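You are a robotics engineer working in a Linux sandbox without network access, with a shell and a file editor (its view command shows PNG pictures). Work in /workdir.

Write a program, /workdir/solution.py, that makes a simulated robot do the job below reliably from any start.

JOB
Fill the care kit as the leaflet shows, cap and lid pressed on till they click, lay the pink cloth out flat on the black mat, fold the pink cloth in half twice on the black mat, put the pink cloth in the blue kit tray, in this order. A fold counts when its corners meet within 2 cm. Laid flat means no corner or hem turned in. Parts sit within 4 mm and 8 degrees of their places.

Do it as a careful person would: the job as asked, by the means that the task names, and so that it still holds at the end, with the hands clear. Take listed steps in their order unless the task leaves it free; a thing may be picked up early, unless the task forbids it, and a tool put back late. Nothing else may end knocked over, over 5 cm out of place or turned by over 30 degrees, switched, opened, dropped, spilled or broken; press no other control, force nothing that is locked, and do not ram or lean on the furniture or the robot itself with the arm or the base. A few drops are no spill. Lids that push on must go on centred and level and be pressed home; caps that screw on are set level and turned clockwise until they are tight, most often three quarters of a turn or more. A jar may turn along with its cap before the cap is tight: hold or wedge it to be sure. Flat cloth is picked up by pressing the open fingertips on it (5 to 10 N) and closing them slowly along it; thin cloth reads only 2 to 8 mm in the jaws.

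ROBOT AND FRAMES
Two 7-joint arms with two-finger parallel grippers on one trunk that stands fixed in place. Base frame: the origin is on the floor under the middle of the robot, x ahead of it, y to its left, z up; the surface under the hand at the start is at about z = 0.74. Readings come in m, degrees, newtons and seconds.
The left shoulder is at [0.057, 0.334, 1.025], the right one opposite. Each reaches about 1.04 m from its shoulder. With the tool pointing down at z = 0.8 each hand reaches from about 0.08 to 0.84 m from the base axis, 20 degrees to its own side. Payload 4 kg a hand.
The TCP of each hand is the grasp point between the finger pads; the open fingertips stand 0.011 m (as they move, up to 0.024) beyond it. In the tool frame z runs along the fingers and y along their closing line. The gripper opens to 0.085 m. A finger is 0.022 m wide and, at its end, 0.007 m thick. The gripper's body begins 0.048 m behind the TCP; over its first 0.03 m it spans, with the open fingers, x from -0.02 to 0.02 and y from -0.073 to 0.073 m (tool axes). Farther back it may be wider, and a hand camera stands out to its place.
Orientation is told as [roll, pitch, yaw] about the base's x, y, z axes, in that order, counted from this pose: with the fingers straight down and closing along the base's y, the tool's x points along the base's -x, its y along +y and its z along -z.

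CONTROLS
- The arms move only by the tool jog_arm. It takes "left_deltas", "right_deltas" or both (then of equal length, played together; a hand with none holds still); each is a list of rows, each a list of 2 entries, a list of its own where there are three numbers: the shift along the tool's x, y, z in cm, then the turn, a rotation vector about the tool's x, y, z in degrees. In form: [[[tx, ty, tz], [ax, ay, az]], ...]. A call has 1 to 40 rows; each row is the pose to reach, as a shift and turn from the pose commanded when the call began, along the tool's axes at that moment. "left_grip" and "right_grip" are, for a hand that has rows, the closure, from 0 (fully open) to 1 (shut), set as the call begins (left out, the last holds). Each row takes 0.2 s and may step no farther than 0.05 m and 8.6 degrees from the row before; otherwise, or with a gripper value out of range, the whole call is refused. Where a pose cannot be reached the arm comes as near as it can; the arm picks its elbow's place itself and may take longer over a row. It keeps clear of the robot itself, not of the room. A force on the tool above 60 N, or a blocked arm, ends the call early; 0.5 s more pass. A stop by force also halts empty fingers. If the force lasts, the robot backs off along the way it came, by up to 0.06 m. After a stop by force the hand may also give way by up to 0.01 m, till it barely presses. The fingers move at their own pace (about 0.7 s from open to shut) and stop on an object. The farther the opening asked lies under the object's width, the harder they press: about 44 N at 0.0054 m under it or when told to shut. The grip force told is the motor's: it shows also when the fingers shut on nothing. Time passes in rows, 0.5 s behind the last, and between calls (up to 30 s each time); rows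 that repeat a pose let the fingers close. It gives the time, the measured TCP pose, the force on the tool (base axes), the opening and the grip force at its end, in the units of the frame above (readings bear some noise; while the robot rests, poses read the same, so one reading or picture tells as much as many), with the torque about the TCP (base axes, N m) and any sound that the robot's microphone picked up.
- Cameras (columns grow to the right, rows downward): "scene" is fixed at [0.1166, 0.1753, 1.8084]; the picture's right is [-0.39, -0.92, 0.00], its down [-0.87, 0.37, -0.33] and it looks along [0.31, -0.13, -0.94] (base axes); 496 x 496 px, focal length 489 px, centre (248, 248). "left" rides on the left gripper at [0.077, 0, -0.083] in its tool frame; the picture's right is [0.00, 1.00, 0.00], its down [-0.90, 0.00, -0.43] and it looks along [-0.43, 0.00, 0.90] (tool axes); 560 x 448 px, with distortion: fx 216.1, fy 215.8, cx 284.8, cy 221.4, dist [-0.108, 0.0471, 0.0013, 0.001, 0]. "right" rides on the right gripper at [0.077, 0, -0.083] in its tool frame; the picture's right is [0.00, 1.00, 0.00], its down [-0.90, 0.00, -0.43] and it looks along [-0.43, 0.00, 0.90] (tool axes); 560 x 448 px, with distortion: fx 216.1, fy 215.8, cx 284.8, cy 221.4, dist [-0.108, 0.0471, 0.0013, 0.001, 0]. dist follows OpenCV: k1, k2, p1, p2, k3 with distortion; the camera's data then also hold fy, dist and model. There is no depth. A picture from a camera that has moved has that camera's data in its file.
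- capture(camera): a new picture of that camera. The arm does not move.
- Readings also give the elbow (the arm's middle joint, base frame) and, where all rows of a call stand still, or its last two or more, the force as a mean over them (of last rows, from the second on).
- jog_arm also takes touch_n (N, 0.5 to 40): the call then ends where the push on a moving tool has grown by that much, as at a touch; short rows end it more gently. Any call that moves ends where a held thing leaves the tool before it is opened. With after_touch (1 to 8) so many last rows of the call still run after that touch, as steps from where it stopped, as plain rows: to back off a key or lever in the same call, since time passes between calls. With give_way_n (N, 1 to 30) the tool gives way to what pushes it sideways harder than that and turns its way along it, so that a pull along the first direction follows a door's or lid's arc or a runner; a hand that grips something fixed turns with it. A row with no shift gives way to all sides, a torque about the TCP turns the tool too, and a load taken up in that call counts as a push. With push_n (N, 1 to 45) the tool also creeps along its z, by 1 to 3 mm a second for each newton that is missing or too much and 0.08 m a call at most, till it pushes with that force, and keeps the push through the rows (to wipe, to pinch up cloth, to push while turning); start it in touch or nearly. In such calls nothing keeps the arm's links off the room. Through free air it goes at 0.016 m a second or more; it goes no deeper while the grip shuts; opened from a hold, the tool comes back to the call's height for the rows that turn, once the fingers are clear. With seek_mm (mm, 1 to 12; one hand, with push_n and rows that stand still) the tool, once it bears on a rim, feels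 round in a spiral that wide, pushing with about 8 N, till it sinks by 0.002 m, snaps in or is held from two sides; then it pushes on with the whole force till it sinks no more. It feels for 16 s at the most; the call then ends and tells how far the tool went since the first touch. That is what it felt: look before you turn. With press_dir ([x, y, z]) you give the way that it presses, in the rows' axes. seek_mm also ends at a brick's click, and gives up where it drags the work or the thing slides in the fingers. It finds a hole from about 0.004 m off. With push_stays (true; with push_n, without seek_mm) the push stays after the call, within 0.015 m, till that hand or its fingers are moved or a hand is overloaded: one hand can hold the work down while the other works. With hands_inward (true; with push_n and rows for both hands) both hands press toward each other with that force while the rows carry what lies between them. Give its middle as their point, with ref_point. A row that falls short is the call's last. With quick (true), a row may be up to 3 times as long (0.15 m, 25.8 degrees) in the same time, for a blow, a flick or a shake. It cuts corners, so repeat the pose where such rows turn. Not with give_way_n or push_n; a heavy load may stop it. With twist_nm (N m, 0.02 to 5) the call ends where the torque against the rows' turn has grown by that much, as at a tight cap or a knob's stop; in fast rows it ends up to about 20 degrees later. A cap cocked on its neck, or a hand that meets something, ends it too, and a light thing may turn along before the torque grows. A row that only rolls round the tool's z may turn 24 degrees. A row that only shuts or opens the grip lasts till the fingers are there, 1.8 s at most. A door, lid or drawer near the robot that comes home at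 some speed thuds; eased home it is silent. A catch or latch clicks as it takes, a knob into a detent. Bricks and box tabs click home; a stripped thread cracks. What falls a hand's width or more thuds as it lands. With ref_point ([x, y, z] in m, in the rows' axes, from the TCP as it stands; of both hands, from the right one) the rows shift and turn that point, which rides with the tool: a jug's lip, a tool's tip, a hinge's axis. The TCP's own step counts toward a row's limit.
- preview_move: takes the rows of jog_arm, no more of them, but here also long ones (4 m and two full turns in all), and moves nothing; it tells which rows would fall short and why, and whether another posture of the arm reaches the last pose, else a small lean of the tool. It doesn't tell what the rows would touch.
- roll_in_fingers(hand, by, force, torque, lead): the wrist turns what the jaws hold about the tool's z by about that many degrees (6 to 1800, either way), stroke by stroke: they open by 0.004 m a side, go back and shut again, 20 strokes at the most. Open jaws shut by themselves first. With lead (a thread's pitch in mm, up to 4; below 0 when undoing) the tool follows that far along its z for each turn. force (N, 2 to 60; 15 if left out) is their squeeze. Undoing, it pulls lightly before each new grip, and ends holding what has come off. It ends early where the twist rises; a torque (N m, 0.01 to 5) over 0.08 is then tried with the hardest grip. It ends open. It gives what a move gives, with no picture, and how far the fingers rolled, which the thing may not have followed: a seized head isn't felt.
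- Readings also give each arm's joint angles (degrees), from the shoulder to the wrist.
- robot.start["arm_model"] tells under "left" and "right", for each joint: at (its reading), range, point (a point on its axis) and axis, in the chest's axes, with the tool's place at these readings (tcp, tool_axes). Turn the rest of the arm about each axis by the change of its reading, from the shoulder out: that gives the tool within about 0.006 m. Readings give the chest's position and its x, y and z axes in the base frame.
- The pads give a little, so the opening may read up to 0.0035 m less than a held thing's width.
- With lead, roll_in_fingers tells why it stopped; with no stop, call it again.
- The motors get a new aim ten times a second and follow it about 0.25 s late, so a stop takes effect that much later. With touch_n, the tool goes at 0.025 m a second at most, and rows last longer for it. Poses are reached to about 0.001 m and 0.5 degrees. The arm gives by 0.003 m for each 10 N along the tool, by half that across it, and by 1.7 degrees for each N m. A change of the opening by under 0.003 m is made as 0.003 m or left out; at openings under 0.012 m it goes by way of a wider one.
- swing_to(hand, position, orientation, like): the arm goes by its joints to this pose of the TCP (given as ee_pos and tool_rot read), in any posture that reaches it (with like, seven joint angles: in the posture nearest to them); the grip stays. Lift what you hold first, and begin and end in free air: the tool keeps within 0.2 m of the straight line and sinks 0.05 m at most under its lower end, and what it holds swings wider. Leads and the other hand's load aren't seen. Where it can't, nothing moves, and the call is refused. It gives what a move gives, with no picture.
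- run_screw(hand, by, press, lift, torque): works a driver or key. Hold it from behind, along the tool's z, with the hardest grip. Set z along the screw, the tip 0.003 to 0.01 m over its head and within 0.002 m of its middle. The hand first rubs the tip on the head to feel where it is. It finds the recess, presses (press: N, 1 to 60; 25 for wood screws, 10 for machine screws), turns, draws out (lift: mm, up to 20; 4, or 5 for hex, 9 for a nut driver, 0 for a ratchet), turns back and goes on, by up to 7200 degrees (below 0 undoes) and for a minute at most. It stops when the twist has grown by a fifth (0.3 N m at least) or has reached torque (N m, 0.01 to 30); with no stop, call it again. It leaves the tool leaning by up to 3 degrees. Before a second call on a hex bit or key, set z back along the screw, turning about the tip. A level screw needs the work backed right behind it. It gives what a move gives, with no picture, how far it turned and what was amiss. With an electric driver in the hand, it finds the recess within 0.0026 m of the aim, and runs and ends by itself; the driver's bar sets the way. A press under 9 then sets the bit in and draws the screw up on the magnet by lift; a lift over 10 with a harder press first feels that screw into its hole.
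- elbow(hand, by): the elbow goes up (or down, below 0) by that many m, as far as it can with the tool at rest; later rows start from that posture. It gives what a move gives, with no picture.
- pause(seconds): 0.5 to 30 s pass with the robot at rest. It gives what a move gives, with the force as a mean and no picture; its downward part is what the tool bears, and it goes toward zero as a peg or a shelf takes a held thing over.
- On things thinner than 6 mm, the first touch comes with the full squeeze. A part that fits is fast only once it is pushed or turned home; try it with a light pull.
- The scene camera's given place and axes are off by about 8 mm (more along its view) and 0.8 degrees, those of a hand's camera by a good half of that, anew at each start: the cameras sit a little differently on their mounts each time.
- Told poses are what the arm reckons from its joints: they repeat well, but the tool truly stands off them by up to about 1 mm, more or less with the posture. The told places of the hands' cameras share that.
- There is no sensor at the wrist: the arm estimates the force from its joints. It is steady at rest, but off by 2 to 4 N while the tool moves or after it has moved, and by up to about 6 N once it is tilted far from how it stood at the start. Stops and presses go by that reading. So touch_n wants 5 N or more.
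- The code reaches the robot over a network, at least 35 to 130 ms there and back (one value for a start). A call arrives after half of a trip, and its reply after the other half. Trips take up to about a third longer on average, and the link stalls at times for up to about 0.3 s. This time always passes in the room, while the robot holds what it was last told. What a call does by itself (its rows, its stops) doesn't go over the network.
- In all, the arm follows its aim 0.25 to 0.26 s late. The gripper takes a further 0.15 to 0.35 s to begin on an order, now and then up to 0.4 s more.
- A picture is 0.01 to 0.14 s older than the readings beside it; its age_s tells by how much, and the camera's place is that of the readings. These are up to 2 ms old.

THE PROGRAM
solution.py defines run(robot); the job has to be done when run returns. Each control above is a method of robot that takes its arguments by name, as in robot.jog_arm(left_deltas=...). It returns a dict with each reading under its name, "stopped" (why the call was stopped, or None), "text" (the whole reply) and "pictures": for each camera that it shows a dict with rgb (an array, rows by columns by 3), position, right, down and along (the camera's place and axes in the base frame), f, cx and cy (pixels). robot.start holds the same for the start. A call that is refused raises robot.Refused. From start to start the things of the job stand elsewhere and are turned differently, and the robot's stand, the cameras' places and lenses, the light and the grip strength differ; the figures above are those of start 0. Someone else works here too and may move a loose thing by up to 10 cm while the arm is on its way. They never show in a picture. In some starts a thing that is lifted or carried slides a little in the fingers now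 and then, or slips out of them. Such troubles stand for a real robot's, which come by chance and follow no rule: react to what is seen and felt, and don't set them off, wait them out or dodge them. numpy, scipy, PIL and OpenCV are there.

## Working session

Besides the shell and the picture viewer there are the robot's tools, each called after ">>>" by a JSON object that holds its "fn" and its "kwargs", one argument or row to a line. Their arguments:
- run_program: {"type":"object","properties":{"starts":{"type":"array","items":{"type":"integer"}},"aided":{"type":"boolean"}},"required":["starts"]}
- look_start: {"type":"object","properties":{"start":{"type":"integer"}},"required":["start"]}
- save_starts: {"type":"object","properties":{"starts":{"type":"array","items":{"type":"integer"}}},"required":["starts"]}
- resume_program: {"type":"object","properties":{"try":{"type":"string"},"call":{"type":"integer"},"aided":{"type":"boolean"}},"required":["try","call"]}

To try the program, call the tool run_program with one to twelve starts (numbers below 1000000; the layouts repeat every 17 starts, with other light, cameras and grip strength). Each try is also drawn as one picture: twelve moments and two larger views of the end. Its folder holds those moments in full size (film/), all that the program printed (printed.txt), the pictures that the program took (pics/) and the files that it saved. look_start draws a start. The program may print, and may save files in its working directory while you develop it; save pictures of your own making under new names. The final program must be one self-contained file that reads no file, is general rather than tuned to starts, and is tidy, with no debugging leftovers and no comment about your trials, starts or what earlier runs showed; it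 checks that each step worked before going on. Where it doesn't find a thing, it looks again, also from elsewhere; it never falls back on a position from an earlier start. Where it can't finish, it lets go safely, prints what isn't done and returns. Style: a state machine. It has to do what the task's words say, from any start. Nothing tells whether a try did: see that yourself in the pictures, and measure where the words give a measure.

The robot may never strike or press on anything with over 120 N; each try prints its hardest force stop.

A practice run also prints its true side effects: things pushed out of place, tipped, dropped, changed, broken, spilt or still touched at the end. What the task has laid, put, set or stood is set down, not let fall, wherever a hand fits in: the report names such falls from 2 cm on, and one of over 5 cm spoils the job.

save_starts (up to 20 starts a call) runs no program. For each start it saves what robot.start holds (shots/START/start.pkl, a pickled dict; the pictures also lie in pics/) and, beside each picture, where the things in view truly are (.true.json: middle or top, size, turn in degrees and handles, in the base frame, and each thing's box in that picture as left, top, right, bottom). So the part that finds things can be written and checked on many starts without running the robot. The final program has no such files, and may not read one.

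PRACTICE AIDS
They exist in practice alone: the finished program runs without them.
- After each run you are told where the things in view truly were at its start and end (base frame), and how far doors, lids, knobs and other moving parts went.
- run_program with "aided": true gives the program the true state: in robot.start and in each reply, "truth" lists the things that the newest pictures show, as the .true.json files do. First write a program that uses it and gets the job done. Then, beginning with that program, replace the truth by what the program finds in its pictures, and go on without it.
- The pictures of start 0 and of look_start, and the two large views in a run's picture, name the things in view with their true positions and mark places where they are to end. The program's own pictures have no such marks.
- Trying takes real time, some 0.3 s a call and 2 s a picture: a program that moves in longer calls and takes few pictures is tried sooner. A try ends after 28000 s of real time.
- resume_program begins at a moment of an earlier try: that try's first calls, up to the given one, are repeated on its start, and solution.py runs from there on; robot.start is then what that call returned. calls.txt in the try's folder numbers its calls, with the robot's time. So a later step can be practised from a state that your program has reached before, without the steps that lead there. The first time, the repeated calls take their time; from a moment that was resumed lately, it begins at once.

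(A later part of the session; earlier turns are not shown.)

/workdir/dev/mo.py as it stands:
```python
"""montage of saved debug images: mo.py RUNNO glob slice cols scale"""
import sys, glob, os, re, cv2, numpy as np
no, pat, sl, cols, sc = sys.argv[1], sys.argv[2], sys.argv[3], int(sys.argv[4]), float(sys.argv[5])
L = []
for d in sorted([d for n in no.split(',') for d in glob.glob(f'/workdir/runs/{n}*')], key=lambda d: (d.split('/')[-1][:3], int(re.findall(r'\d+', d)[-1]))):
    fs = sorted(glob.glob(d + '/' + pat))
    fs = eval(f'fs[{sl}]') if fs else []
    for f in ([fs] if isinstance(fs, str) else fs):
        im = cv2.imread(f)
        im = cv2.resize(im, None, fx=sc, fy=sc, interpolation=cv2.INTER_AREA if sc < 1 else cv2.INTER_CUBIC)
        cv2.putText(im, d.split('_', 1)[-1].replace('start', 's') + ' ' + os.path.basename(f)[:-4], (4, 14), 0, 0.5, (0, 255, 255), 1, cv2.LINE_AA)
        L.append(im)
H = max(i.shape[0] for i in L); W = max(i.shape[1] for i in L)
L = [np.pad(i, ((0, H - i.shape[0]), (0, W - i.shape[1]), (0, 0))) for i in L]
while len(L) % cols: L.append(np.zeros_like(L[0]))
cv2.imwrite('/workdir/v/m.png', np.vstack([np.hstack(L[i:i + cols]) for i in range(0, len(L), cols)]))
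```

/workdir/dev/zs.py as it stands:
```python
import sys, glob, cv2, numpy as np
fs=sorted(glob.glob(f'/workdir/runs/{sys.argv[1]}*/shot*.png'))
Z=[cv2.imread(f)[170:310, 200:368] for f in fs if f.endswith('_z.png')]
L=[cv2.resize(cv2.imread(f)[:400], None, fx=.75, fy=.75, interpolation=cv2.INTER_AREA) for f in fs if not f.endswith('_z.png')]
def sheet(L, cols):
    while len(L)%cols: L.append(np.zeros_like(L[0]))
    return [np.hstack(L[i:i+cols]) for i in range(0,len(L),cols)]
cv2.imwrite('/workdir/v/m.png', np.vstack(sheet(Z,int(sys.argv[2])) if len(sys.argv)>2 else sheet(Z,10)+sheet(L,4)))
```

>>> {"fn": "resume_program", "kwargs": {
  "try": "015_start16",
  "call": 102,
  "aided": true
}}

```text
start 16: the program ran to its end; ended at 262 s after 29 calls; force stops 0; side effects: none; picture: runs/045_start16/film.png
truly, at the start (base frame, m): blue mist bottle middle [0.272, -0.573, 0.784], turned 11.0 degrees; red dust blower middle [0.515, -0.448, 0.784], turned 177.0 degrees; silver polish tin middle [0.275, -0.458, 0.755], turned -63.0 degrees; brown dropper bottle middle [0.399, -0.407, 0.774], turned 155.0 degrees; green swab tube middle [0.582, -0.399, 0.773], turned -68.0 degrees; yellow port brush middle [0.44, -0.506, 0.77], turned -65.0 degrees; orange pump cap middle [0.391, -0.458, 0.754], turned -70.0 degrees; purple tin lid middle [0.362, -0.528, 0.745], turned 7.0 degrees; pink cloth middle [0.716, 0.1, 0.761], its own corners [[0.788, 0.025, 0.748], [0.738, 0.111, 0.743], [0.696, 0.21, 0.741], [0.672, 0.021, 0.742]], 29% lying open; black mat top [0.432, 0.08, 0.74], turned -90.0 degrees; kit case top [0.472, -0.26, 0.744], turned -90.0 degrees; blue kit tray middle [0.425, -0.26, 0.752], turned -90.0 degrees; pocketed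 middle frame middle [0.447, -0.675, 0.756], turned -90.0 degrees; care kit leaflet middle [0.731, -0.249, 0.873], turned -84.0 degrees; wide parts rest middle [0.447, -0.725, 0.746], turned -90.0 degrees
truly, at the end (base frame, m): blue mist bottle middle [0.272, -0.573, 0.784], turned 11.0 degrees; red dust blower middle [0.515, -0.448, 0.784], turned 177.0 degrees; silver polish tin middle [0.275, -0.458, 0.755], turned -63.0 degrees; brown dropper bottle middle [0.399, -0.407, 0.774], turned 155.0 degrees; green swab tube middle [0.582, -0.399, 0.773], turned -68.0 degrees; yellow port brush middle [0.44, -0.506, 0.77], turned -65.0 degrees; orange pump cap middle [0.391, -0.458, 0.754], turned -70.0 degrees; purple tin lid middle [0.362, -0.528, 0.745], turned 7.0 degrees; pink cloth middle [0.476, 0.155, 0.744], its own corners [[0.543, 0.224, 0.743], [0.547, 0.227, 0.743], [0.531, 0.22, 0.741], [0.541, 0.222, 0.742]], 26% lying open; black mat top [0.432, 0.08, 0.74], turned -90.0 degrees; kit case top [0.472, -0.26, 0.744], turned -90.0 degrees; blue kit tray middle [0.425, -0.26, 0.752], turned -90.0 degrees; pocketed middle frame middle [0.447, -0.675, 0.756], turned -90.0 degrees; care kit leaflet middle [0.731, -0.249, 0.873], turned -84.0 degrees; wide parts rest middle [0.447, -0.725, 0.746], turned -90.0 degrees
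{}
```

```bash
cd /workdir; python3 dev/zs.py 045; grep "RESULT\|PINCH\|TEST\|Error\|stopped" runs/045_start16/log.txt | cut -c1-300
```

```text
RESULT fold1 [[28, -277, -2], [29, -291, -2], [0, 0, 0], [5, -5, 12]] 292
TEST {}
PINCH 47:z-1.2,r1.8,F8/1 40:z-1.1,r1.8,F6/-2 32:z-0.8,r2.0,F8/1 26:z-0.5,r2.0,F8/-0 22:z-0.5,r2.4,F10/3 14:z-0.0,r2.3,F10/3 9:z0.3,r2.2,F7/-1 0.0091 30.7
PINCH held 0.0091 [[109, -53, 110], [102, -65, 107], [99, 139, 7], [104, 134, 19]]
RESULT fold2 [[12, 4, 2], [16, 7, 2], [0, 0, 0], [10, 2, 1]] 18
```

View /workdir/v/m.png

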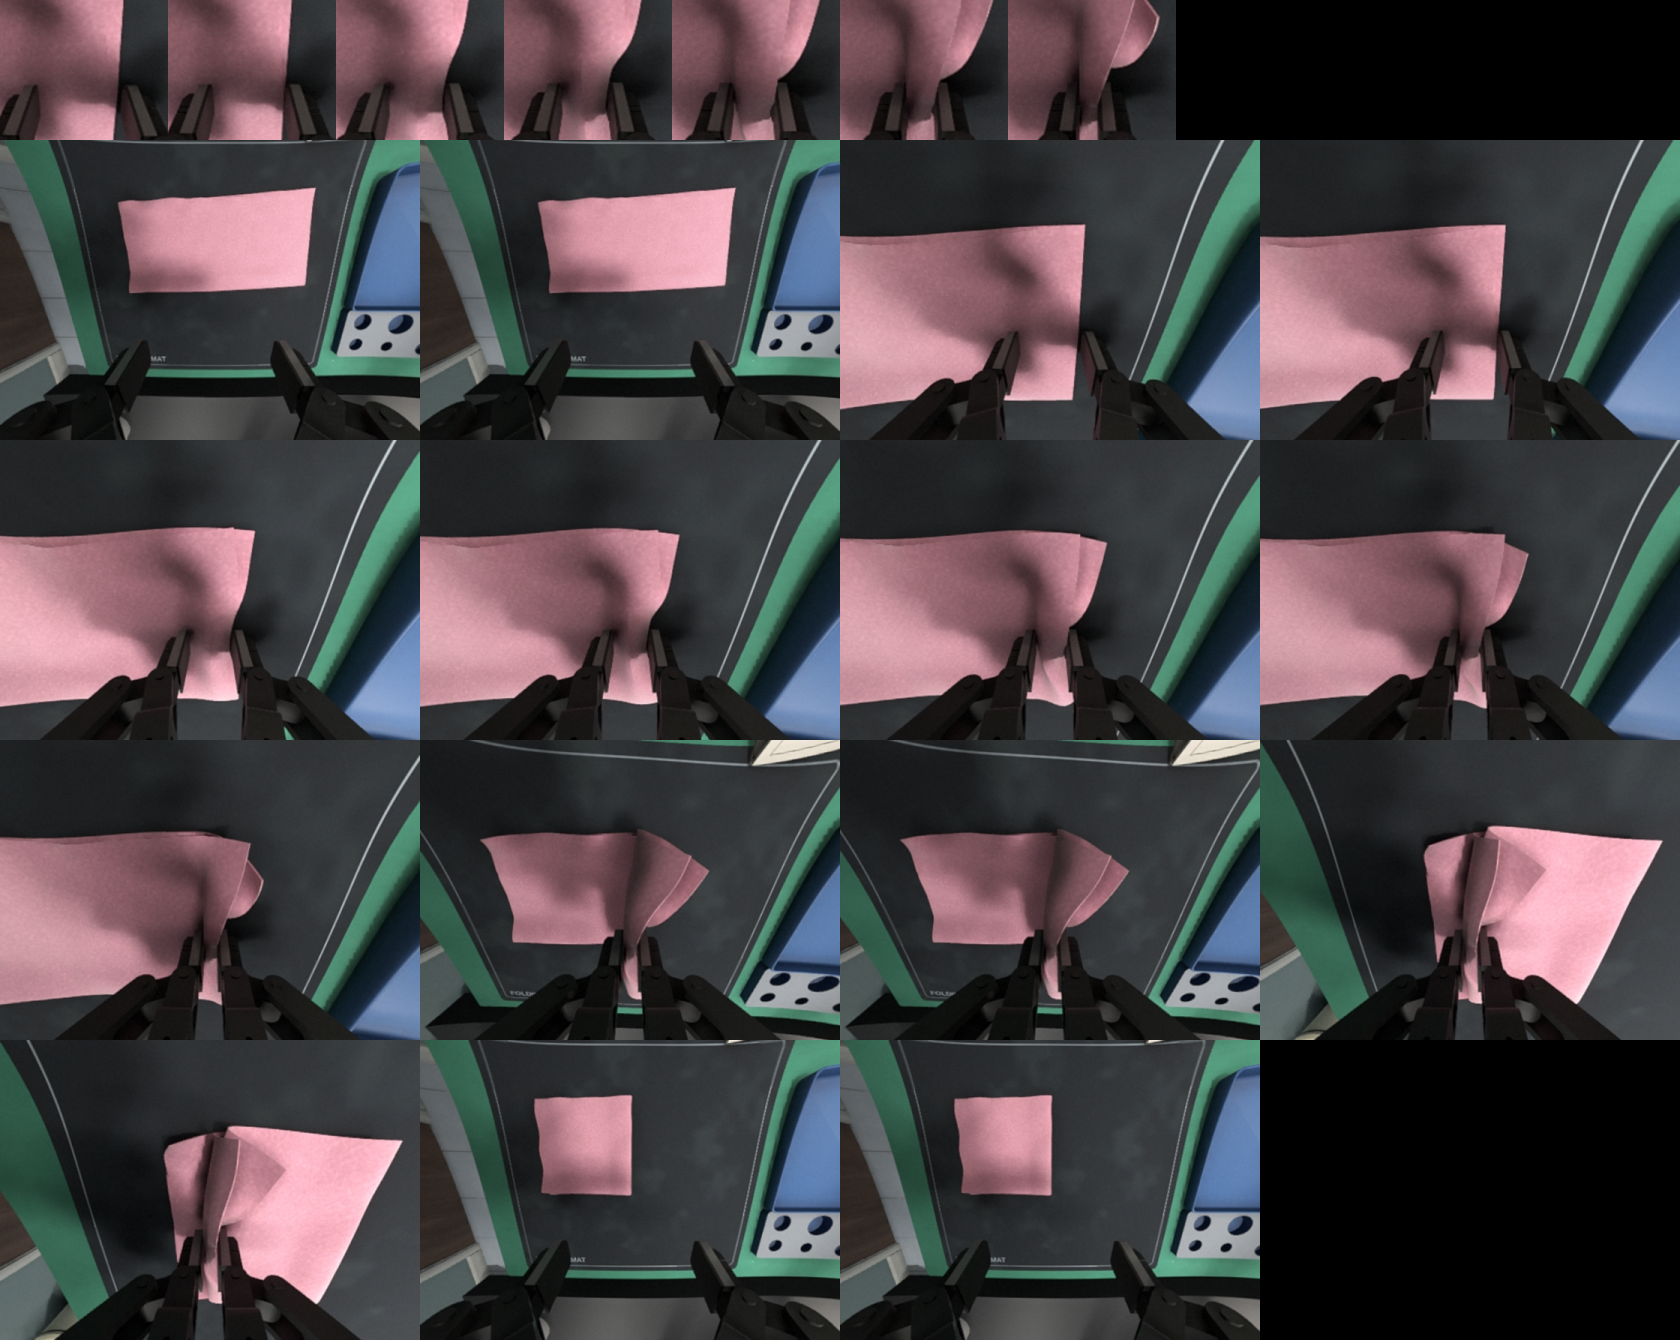

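```bash
cd /workdir
grep -n "def \|^class " runs/033_start4/solution.py | sed -n '/class ClothMoves/,/def run/p' | head -50; sed -n '/    def inspect/,/    def recover/p' runs/033_start4/solution.py | head -150; sed -n '/    def holds(/,/    def pinch/p' runs/033_start4/solution.py
```

```text
    def inspect(self):
        """Decides what the cloth needs next."""
        self.count('spread', 7)
        shape = self.look_at_cloth()
        if shape.area > 0.075:
            return self.touch_up
        return self.spread

    def tried(self, what, point):
        """How often this was done near point lately."""
        return sum(done == what and norm(where - point) < 0.03 for done, where in self.history[-8:])

    def spread(self):
        """Lays the cloth down by two neighbouring corners, or draws a corner out if no two are at hand."""
        shape, pairs = self.shape, []
        for first, second in itertools.permutations([tip for tip in shape.tips if tip.angle < 130], 2):
            span = second.point - first.point
            if 0.18 < norm(span) < 0.32 and shape.share_beyond(first.point, second.point) < 0.3:
                cost = (min(first.flaw, 5) + min(second.flaw, 5) + 12 * shape.share_beyond(first.point, second.point)
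                        + 3 * ramp(norm(span), 0.28, 0.18) + 2 * abs(unit(span)[0]) ** 2
                        + 2 * self.tried('pinch', first.point) + 2 * self.tried('pinch', second.point))
                pairs.append((cost, first, second))
        drawn = sum(1 for _ in itertools.takewhile(lambda entry: entry[0] == 'draw', self.history[::-1]))
        plans = [(cost + sum(hold.cost for hold in holds.values()) / 2, first, second, holds)
                 for cost, first, second in sorted(pairs, key=lambda pair: pair[0])[:5]
                 for holds in [self.pair_holds(first, second)] if holds]
        cost, first, second, holds = min(plans, key=lambda plan: plan[0], default=(math.inf, None, None, None))
        if cost > 5 + 2 * drawn + 4 * (shape.area > 0.06) or self.room.margin(shape.middle) < 0.03:
            return self.draw_out
        self.history += [('pinch', first.point), ('pinch', second.point)]
        self.lay(holds)
        return self.inspect

    def draw_out(self):
        """Draws the most corner-like tip over the mat, so that the cloth trails out behind it."""
        shape, options = self.shape, []
        ends = self.mat.world(grid(0.18, 0.02))
        ends = ends[(ends[:, 0] < self.mat.origin[0] + 0.15) & (self.room.margin(ends) > 0.025)]
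        for tip in shape.tips:
            start = tip.point + 0.016 * unit(tip.ahead + tip.behind)
            way, length = unit(ends - start + 1e-9), norm(ends - start)
            outward = unit(unit(tip.point - shape.middle) - 0.5 * unit(tip.ahead + tip.behind))
            middles = shape.middle + way * np.maximum(length - 0.06, 0)[:, None]
            cost = (min(tip.flaw, 5) + 5 * (1 - way @ outward) + 4 * ramp(length, 0.14, 0.0)
                    + 25 * norm(middles - self.mat.world([-0.01, -0.02, 0])) + 3 * self.tried('draw', tip.point))
            options.append((cost.min(), start, ends[cost.argmin()], tip))
        for _, start, end, tip in sorted(options, key=lambda option: option[0]):
            way = self.sliding_way(start, end)
            if way:
                self.history += [('draw', end + tip.point - start)]
                self.slide(way)
                return self.inspect
        raise GiveUp('the cloth is out of reach')

    def lay(self, holds):
        """Lifts the cloth by both holds, pulls its hem taut and lays it down away from the robot."""
        for hand in holds:
            if not self.pinch(hand, holds[hand]):
                return self.let_go(*({'left', hand}))
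        left, right = (self.hands.pose[hand].tip for hand in ('left', 'right'))
        gap, top = norm(left - right), self.mat.world([-0.21, -0.01, 0.33])
        stations = []
        for share, rise in ((0, 0.12), (0.25, 0.45), (0.5, 0.7), (0.75, 0.9), (1, 1)):
            headings = {hand: hold.pose.heading + share * hold.turn for hand, hold in holds.items()}
            middle = at((left + right) / 2 * (1 - share) + top * share, TABLE + 0.33 * rise)
            stations.append(self.pair_pose(headings, middle, gap, 90 + (1 - share) * (bearing(left - right) - 90)))
        self.carry(stations, 0.035)
        self.hands.feel('left', self.hands.pose['left'].shifted(towards(90) * (0.31 - gap)), 5)
        gap = norm(self.hands.pose['left'].tip - self.hands.pose['right'].tip) - 0.006
        self.carry([self.pair_pose(headings, self.mat.world([x, -0.01, z]), gap)
                    for x, z in ((-0.21, 0.33), (-0.21, 0.285), (-0.07, 0.14), (0.08, 0.025), (0.115, 0.008))], 0.025)
        self.let_go('left', 'right')

    def touch_up(self):
        return None

    def recover(self):
    def holds(self, *hands):
        return all(self.hands.opening(hand) > 0.0006 for hand in hands)

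    def let_go(self, *hands):
        """Opens the hands a little and takes them off the cloth; the right one goes to rest."""
        self.hands.play({hand: [self.hands.pose[hand]] * 3 for hand in hands}, 0.03)
        self.hands.move(**{hand: self.hands.pose[hand].shifted(UP * 0.05) for hand in hands}, step=0.02)
        if 'right' in hands:
            now = self.hands.pose['right']
            high = reaching('right', np.zeros(3), now.at_least(OVER_PARTS + 0.08).point - [0.03, 0, 0], now.heading)
            self.hands.move(right=[high, REST['right']])

    def corner_hold(self, hand, tip, hem, side, goal):
        """The best pinch at a corner, whose hem must then be turned to point toward goal."""
        turn = wrap(goal - bearing(hem))
        normal = unit(side - (side @ hem) * hem)
        options = []
        for inward, spot, extra in ((normal, tip.point + 0.014 * hem + (NARROW / 2 - 0.005) * normal, 0.0),
                                    (hem, tip.point + 0.014 * normal + (NARROW / 2 - 0.005) * hem, ALONG_COST)):
            for flip, slack in itertools.product((90, -90), (0, 15, -15)):
                ahead = azimuth(hand, spot)
                heading = ahead + wrap(bearing(inward) + flip + slack - ahead)
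                pose = self.room.touching(hand, spot, heading, NARROW, level=True, most=45)
                ends = [azimuth(hand, self.mat.world([x, -0.13 * goal / 90, 0])) for x in (-0.2, 0.12)]
                if pose and max(abs(heading + turn - end) for end in ends) < 135:
                    cost = extra + abs(slack) / 15 + (pose.pitch / 30) ** 2 + abs(heading - ahead) / 200
                    options.append(Hold(pose, spin(slack) @ inward, NARROW, turn, cost))
        return min(options, key=lambda hold: hold.cost, default=None)

    def pair_holds(self, first, second):
        """Holds for both hands at two tips that follow each other counterclockwise, or None."""
        ends = [(first, first.ahead, first.behind), (second, second.behind, second.ahead)]
        left, right = ends if first.point[1] > second.point[1] else ends[::-1]
        holds = {'left': self.corner_hold('left', *left, -90), 'right': self.corner_hold('right', *right, 90)}
        if not all(holds.values()):
            return None
        body = np.vstack(hand_pieces(NARROW))[::3]
        one, other = (hold.pose.point + body @ hold.pose.axes.T for hold in holds.values())
        return holds if norm(one[:, None] - other).min() > 0.07 else None

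    def pair_pose(self, headings, middle, gap, angle=90.0):
        """Both hands' poses with their fingertips gap apart round middle, the left one toward angle."""
        return {hand: reaching(hand, [0, 0, tip_length(0)], middle + side * gap / 2 * towards(angle), headings[hand])
                for hand, side in (('left', 1), ('right', -1))}

    def carry(self, stations, step):
        self.hands.move(**{hand: [station[hand] for station in stations] for hand in stations[0]}, step=step)

    # ---- laying it flat

    def inspect(self):
        """Decides what the cloth needs next."""
        self.count('spread', 7)
        shape = self.look_at_cloth()
        if shape.area > 0.075:
            return self.touch_up
        return self.spread

    def tried(self, what, point):
        """How often this was done near point lately."""
        return sum(done == what and norm(where - point) < 0.03 for done, where in self.history[-8:])

    def spread(self):
        """Lays the cloth down by two neighbouring corners, or draws a corner out if no two are at hand."""
        shape, pairs = self.shape, []
        for first, second in itertools.permutations([tip for tip in shape.tips if tip.angle < 130], 2):
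            span = second.point - first.point
            if 0.18 < norm(span) < 0.32 and shape.share_beyond(first.point, second.point) < 0.3:
                cost = (min(first.flaw, 5) + min(second.flaw, 5) + 12 * shape.share_beyond(first.point, second.point)
                        + 3 * ramp(norm(span), 0.28, 0.18) + 2 * abs(unit(span)[0]) ** 2
                        + 2 * self.tried('pinch', first.point) + 2 * self.tried('pinch', second.point))
                pairs.append((cost, first, second))
        drawn = sum(1 for _ in itertools.takewhile(lambda entry: entry[0] == 'draw', self.history[::-1]))
        plans = [(cost + sum(hold.cost for hold in holds.values()) / 2, first, second, holds)
                 for cost, first, second in sorted(pairs, key=lambda pair: pair[0])[:5]
                 for holds in [self.pair_holds(first, second)] if holds]
        cost, first, second, holds = min(plans, key=lambda plan: plan[0], default=(math.inf, None, None, None))
        if cost > 5 + 2 * drawn + 4 * (shape.area > 0.06) or self.room.margin(shape.middle) < 0.03:
            return self.draw_out
        self.history += [('pinch', first.point), ('pinch', second.point)]
        self.lay(holds)
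        return self.inspect

    def draw_out(self):
        """Draws the most corner-like tip over the mat, so that the cloth trails out behind it."""
        shape, options = self.shape, []
        ends = self.mat.world(grid(0.18, 0.02))
        ends = ends[(ends[:, 0] < self.mat.origin[0] + 0.15) & (self.room.margin(ends) > 0.025)]
        for tip in shape.tips:
            start = tip.point + 0.016 * unit(tip.ahead + tip.behind)
            way, length = unit(ends - start + 1e-9), norm(ends - start)
            outward = unit(unit(tip.point - shape.middle) - 0.5 * unit(tip.ahead + tip.behind))
            middles = shape.middle + way * np.maximum(length - 0.06, 0)[:, None]
            cost = (min(tip.flaw, 5) + 5 * (1 - way @ outward) + 4 * ramp(length, 0.14, 0.0)
                    + 25 * norm(middles - self.mat.world([-0.01, -0.02, 0])) + 3 * self.tried('draw', tip.point))
            options.append((cost.min(), start, ends[cost.argmin()], tip))
        for _, start, end, tip in sorted(options, key=lambda option: option[0]):
            way = self.sliding_way(start, end)
            if way:
                self.history += [('draw', end + tip.point - start)]
                self.slide(way)
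                return self.inspect
        raise GiveUp('the cloth is out of reach')

    def lay(self, holds):
        """Lifts the cloth by both holds, pulls its hem taut and lays it down away from the robot."""
        for hand in holds:
            if not self.pinch(hand, holds[hand]):
                return self.let_go(*({'left', hand}))
        left, right = (self.hands.pose[hand].tip for hand in ('left', 'right'))
        gap, top = norm(left - right), self.mat.world([-0.21, -0.01, 0.33])
        stations = []
        for share, rise in ((0, 0.12), (0.25, 0.45), (0.5, 0.7), (0.75, 0.9), (1, 1)):
            headings = {hand: hold.pose.heading + share * hold.turn for hand, hold in holds.items()}
            middle = at((left + right) / 2 * (1 - share) + top * share, TABLE + 0.33 * rise)
            stations.append(self.pair_pose(headings, middle, gap, 90 + (1 - share) * (bearing(left - right) - 90)))
        self.carry(stations, 0.035)
        self.hands.feel('left', self.hands.pose['left'].shifted(towards(90) * (0.31 - gap)), 5)
        gap = norm(self.hands.pose['left'].tip - self.hands.pose['right'].tip) - 0.006
        self.carry([self.pair_pose(headings, self.mat.world([x, -0.01, z]), gap)
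                    for x, z in ((-0.21, 0.33), (-0.21, 0.285), (-0.07, 0.14), (0.08, 0.025), (0.115, 0.008))], 0.025)
        self.let_go('left', 'right')

    def touch_up(self):
        return None

    def recover(self):
        self.hands.set_opening(0.04, 'left', 'right')
        for hand in ('left', 'right'):
            self.hands.move(**{hand: self.hands.pose[hand].at_least(OVER_PARTS + 0.05)})
        self.hands.move(right=REST['right'])
        return self.inspect


SHIFT = 0.5
ALONG_COST = 2.0


def run(robot):
    hands = Hands(robot)
    kit = KitJob(hands)
    try:
        kit.run()
        ClothJob(hands, kit.tray, kit.standing()).run()
    except GiveUp as reason:
        print('Not done:', reason)


# ---- development wrapper
import builtins, time as _time, pickle as _pickle
_log = open('log.txt', 'a', buffering=1)
def print(*a): builtins.print(*a, file=_log)
_NAMES = dict(tin='silver polish tin', blower='red dust blower', mist='blue mist bottle', lid='purple tin lid', cap='orange pump cap', brush='yellow port brush', swab='green swab tube', dropper='brown dropper bottle', tray='blue kit tray', cloth='pink cloth', mat='black mat')
def _r(v, k=1000, n=1): return (np.asarray(v, float) * k).round(n).tolist()
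def _i(v): return np.rint(np.asarray(v, float) * 1000).astype(int).tolist()
class Spy:
    def __init__(s, r):
        s.r = r; s.start = r.start; s.Refused = r.Refused; s.n = 0; s.truth = {}; s.t0 = _time.time(); s.take(r.start); s.last = r.start; s.job = None; s.story = []; s.dbg = None
    def take(s, out):
        s.truth.update({t['name']: t for t in out.get('truth', [])})
    def T(s, n): return s.truth.get(_NAMES[n])
    def C(s): return np.array(s.T('cloth')['own_corners']) if s.T('cloth') else None
    def __getattr__(s, name):
        def call(**kw):
            out = getattr(s.r, name)(**kw); s.n += 1; s.take(out)
            if name != 'capture': s.last = out
            notes = ' '.join(l for l in out['text'].split('\n') if not l.startswith(('left_', 'right_', 'time_s', 'chest', 'left joints', 'right joints', 'truth')))
            if name == 'capture':
                h = kw['camera']; print(f'  #{s.n} capture {h}')
                if h == 'scene': return out
                q = s.job.hands.measured(h); _pickle.dump((out['pictures'][h], (q.point, *q.angles), s.job.hands.opening(h), s.job.hands.mounts.get(h), out.get('truth')), open(f'cap_{s.n:03d}.pkl', 'wb'))
            else:
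                hs = [h for h in ('left', 'right') if h + '_deltas' in kw or kw.get('hand') == h]
                opts = {k: (round(float(v), 2) if isinstance(v, float) else v) for k, v in kw.items() if not k.endswith('deltas') and k not in ('press_dir', 'position', 'orientation', 'like')}
                print(f'  #{s.n} t={out["time_s"]}', opts, *[f"{h[0]} {_r(out[h+'_ee_pos'])} {out[h+'_tool_rot']} F={out[h+'_force']} w={out[h+'_gripper_width']*1000:.1f}/{out[h+'_gripper_force']}" for h in hs], notes[:260])
                if getattr(s.job, 'held', None) and s.T(s.job.held[0]): t = s.T(s.job.held[0]); print('      inhand', s.job.held[0], _r(np.array(t['centre']) - out['right_ee_pos'], n=0), t['tilt'])
                if isinstance(s.job, ClothJob) and s.job.mat and s.T('cloth'): print('      cloth', _i(s.C() - s.job.mat.origin), s.T('cloth').get('lies_open'))
            return out
        return call
def _trace(cls, name, show=None):
    f = getattr(cls, name)
    def g(self, *a, **k):
        if show is None:
            SPY.job = self; print(f'STATE {name} t={SPY.last.get("time_s")} wall={_time.time()-SPY.t0:.0f}')
        out = f(self, *a, **k)
        if show: print('   ', name, show(self, out, *a))
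        return out
    g.__name__ = name
    setattr(cls, name, g)
def _tracef(name, show):
    f = globals()[name]
    def g(*a, **k):
        out = f(*a, **k); print('   ', name, show(out, *a)); return out
    globals()[name] = g
def _err(n, p):
    t = SPY.T(n)
    return f'{n} {_r(p)}' + (f' err {_r((np.array(p) - t["centre"])[:2])} z {t["foot_top_z"]} tilt {t["tilt"]}' if t else '')
_PN = {id(p): n for n, p in PARTS.items()}
_HELP = {'empty_pockets', 'standing', 'short_of_goal', 'holds', 'let_go_', 'look_at_cloth'}
for _c in (KitJob, ClothJob):
    for _n in [n for n, f in vars(_c).items() if hasattr(f, '__code__') and n not in _HELP and f.__code__.co_argcount == 1 and not f.__code__.co_flags & 4]: _trace(_c, _n)
_trace(KitJob, 'measure', lambda s, o, n, *a: None if o is None else _err(n, o))
_trace(KitJob, 'picking_pose', lambda s, o, n: (n, o.angles.round()))
_trace(Part, 'spot', lambda s, o, *a: (_err(_PN[id(s)], o[0]), round(float(o[1]), 2)))
_tracef('align', lambda o, *a: (_r(o[0].origin[:2]), round(o[0].turn, 2), None if o[1] is None else _r(o[1]), round(float(o[2]), 2)))
_tracef('centre_of_rings', lambda o, v, g, *a: (_r(o), 'moved', _r((o - g)[:2])))

def _px(p): return tuple(int(round(x)) for x in ((SPY.dbg[1][1] + .27 - p[1]) * 1000, (SPY.dbg[1][0] + .27 - p[0]) * 1000))
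def _save(): cv2.imwrite(SPY.dbg[2], SPY.dbg[0])
def _note(text):
    SPY.story.append(text); print('  NOTE', text)
    if SPY.dbg: SPY.dbg[3] += 1; cv2.putText(SPY.dbg[0], text, (4, 540 - 24 * SPY.dbg[3]), 0, .8, (0, 255, 255), 2, cv2.LINE_AA); _save()
def _drawn(o, view, middle, room, z=TABLE):
    shape, whole = o
    if shape is None or not whole: return None
    cells = at(middle, z) + grid(0.27, 0.001)[::-1]
    im = np.ascontiguousarray(square(np.stack([view.sample(view.rgb[..., k], cells) for k in (2, 1, 0)], -1)).astype(np.uint8))
    im[square((room.gap(cells) > 0) & (room.gap(cells) < .006))] = (0, 0, 200)
    SPY.dbg = [im, middle, f'dbg_{SPY.n:03d}.png', 0]
    for t in shape.tips:
        c = (0, 255, 0) if t.flaw < 2 else (0, 160, 255)
        cv2.circle(im, _px(t.point), 5, c, 1, cv2.LINE_AA); cv2.putText(im, f'{t.flaw:.1f}', np.add(_px(t.point), (7, -5)).tolist(), 0, .6, c, 1, cv2.LINE_AA)
    C = SPY.C()
    if C is not None:
        for k, c in enumerate(C):
            cv2.drawMarker(im, _px(c), (255, 255, 0), cv2.MARKER_TILTED_CROSS, 7); cv2.putText(im, f'c{k}' + (f':{(c[2]-TABLE)*1000:.0f}' if c[2] > TABLE + .0075 else ''), np.add(_px(c), (5, 18)).tolist(), 0, .6, (255, 255, 0), 1, cv2.LINE_AA)
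    _note(f'{shape.area / SIDE ** 2:.2f}' + (f'/{SPY.T("cloth").get("lies_open")}' if C is not None else ''))
    return round(shape.area, 4), [(_i(t.point[:2] - room.mat.origin[:2]), round(t.angle), round(float(t.flaw), 1)) for t in shape.tips]
_tracef('cloth_shape', _drawn)
def _slid(s, o, way):
    cv2.arrowedLine(SPY.dbg[0], _px(way[0].tip), _px(way[-1].tip), (0, 0, 255), 2, cv2.LINE_AA, tipLength=.1); _save(); SPY.story.append('S')
    return [(_i(q.tip - s.mat.origin), q.angles.round().tolist()) for q in way]
_trace(ClothJob, 'slide', _slid)
def _pinched(s, o, h, hold):
    p = hold.pose.point + hold.pose.axes[:, 2] * tip_length(hold.opening); y = hold.pose.axes[:, 1] * hold.opening / 2
    cv2.line(SPY.dbg[0], _px(p - y), _px(p + y), (255, 0, 0) if o else (0, 0, 255), 3, cv2.LINE_AA); _save(); SPY.story.append('P' if o else 'miss')
    return h, o, hold.pose.angles.round().tolist(), round(hold.turn), s.hands.opening(h)
_trace(ClothJob, 'pinch', _pinched)
_run = run
def run(robot):
    global SPY
    SPY = Spy(robot)
    try: _run(SPY)
    finally: print('STORY', ' '.join(SPY.story))
    builtins.print(SPY.job.tries)


def _run(robot):
    hands = Hands(robot); kit = SPY.job = KitJob(hands)
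    for hand in ('left', 'right'): hands.swing(hand, REST[hand])
    kit.tray = Place(at(SPY.T('tray')['centre'], TABLE))
    for n in KIT_ORDER: kit.seated[n] = kit.tray.local(kit.seat_of(n))
    try: ClothJob(hands, kit.tray, kit.standing()).run()
    except GiveUp as reason: print('Not done:', reason)
```

```bash
cd /workdir; cat dev/nokit.py; grep "STORY\|STATE" runs/033_start4/log.txt | cut -c1-300; python3 dev/mo.py 033 'dbg*' ':' 5 0.55
```

```text
def _run(robot):
    hands = Hands(robot); kit = SPY.job = KitJob(hands)
    for hand in ('left', 'right'): hands.swing(hand, REST[hand])
    kit.tray = Place(at(SPY.T('tray')['centre'], TABLE))
    for n in KIT_ORDER: kit.seated[n] = kit.tray.local(kit.seat_of(n))
    try: ClothJob(hands, kit.tray, kit.standing()).run()
    except GiveUp as reason: print('Not done:', reason)
STATE begin t=12.9 wall=23
STATE calibrate t=14.1 wall=25
STATE find_mat t=14.1 wall=25
STATE inspect t=40.6 wall=87
STATE spread t=46.5 wall=100
STATE draw_out t=46.5 wall=100
STATE inspect t=63.5 wall=178
STATE spread t=65.9 wall=185
STATE draw_out t=65.9 wall=185
STATE inspect t=76.6 wall=239
STATE spread t=79.2 wall=247
STATE recover t=99.8 wall=344
STATE inspect t=105.1 wall=356
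STATE spread t=108.5 wall=363
STATE draw_out t=108.5 wall=364
STATE inspect t=119.8 wall=408
STATE spread t=122.8 wall=414
STATE draw_out t=122.8 wall=414
STATE inspect t=133.1 wall=447
STATE spread t=135.7 wall=454
STATE draw_out t=135.7 wall=454
STATE inspect t=145.7 wall=483
STATE spread t=148.8 wall=491
STATE inspect t=195.5 wall=657
STORY 0.28/0.31 S 0.58/0.59 S 0.60/0.61 0.59/0.6 S 0.68/0.7 S 0.73/0.75 S 0.73/0.75 P miss
```

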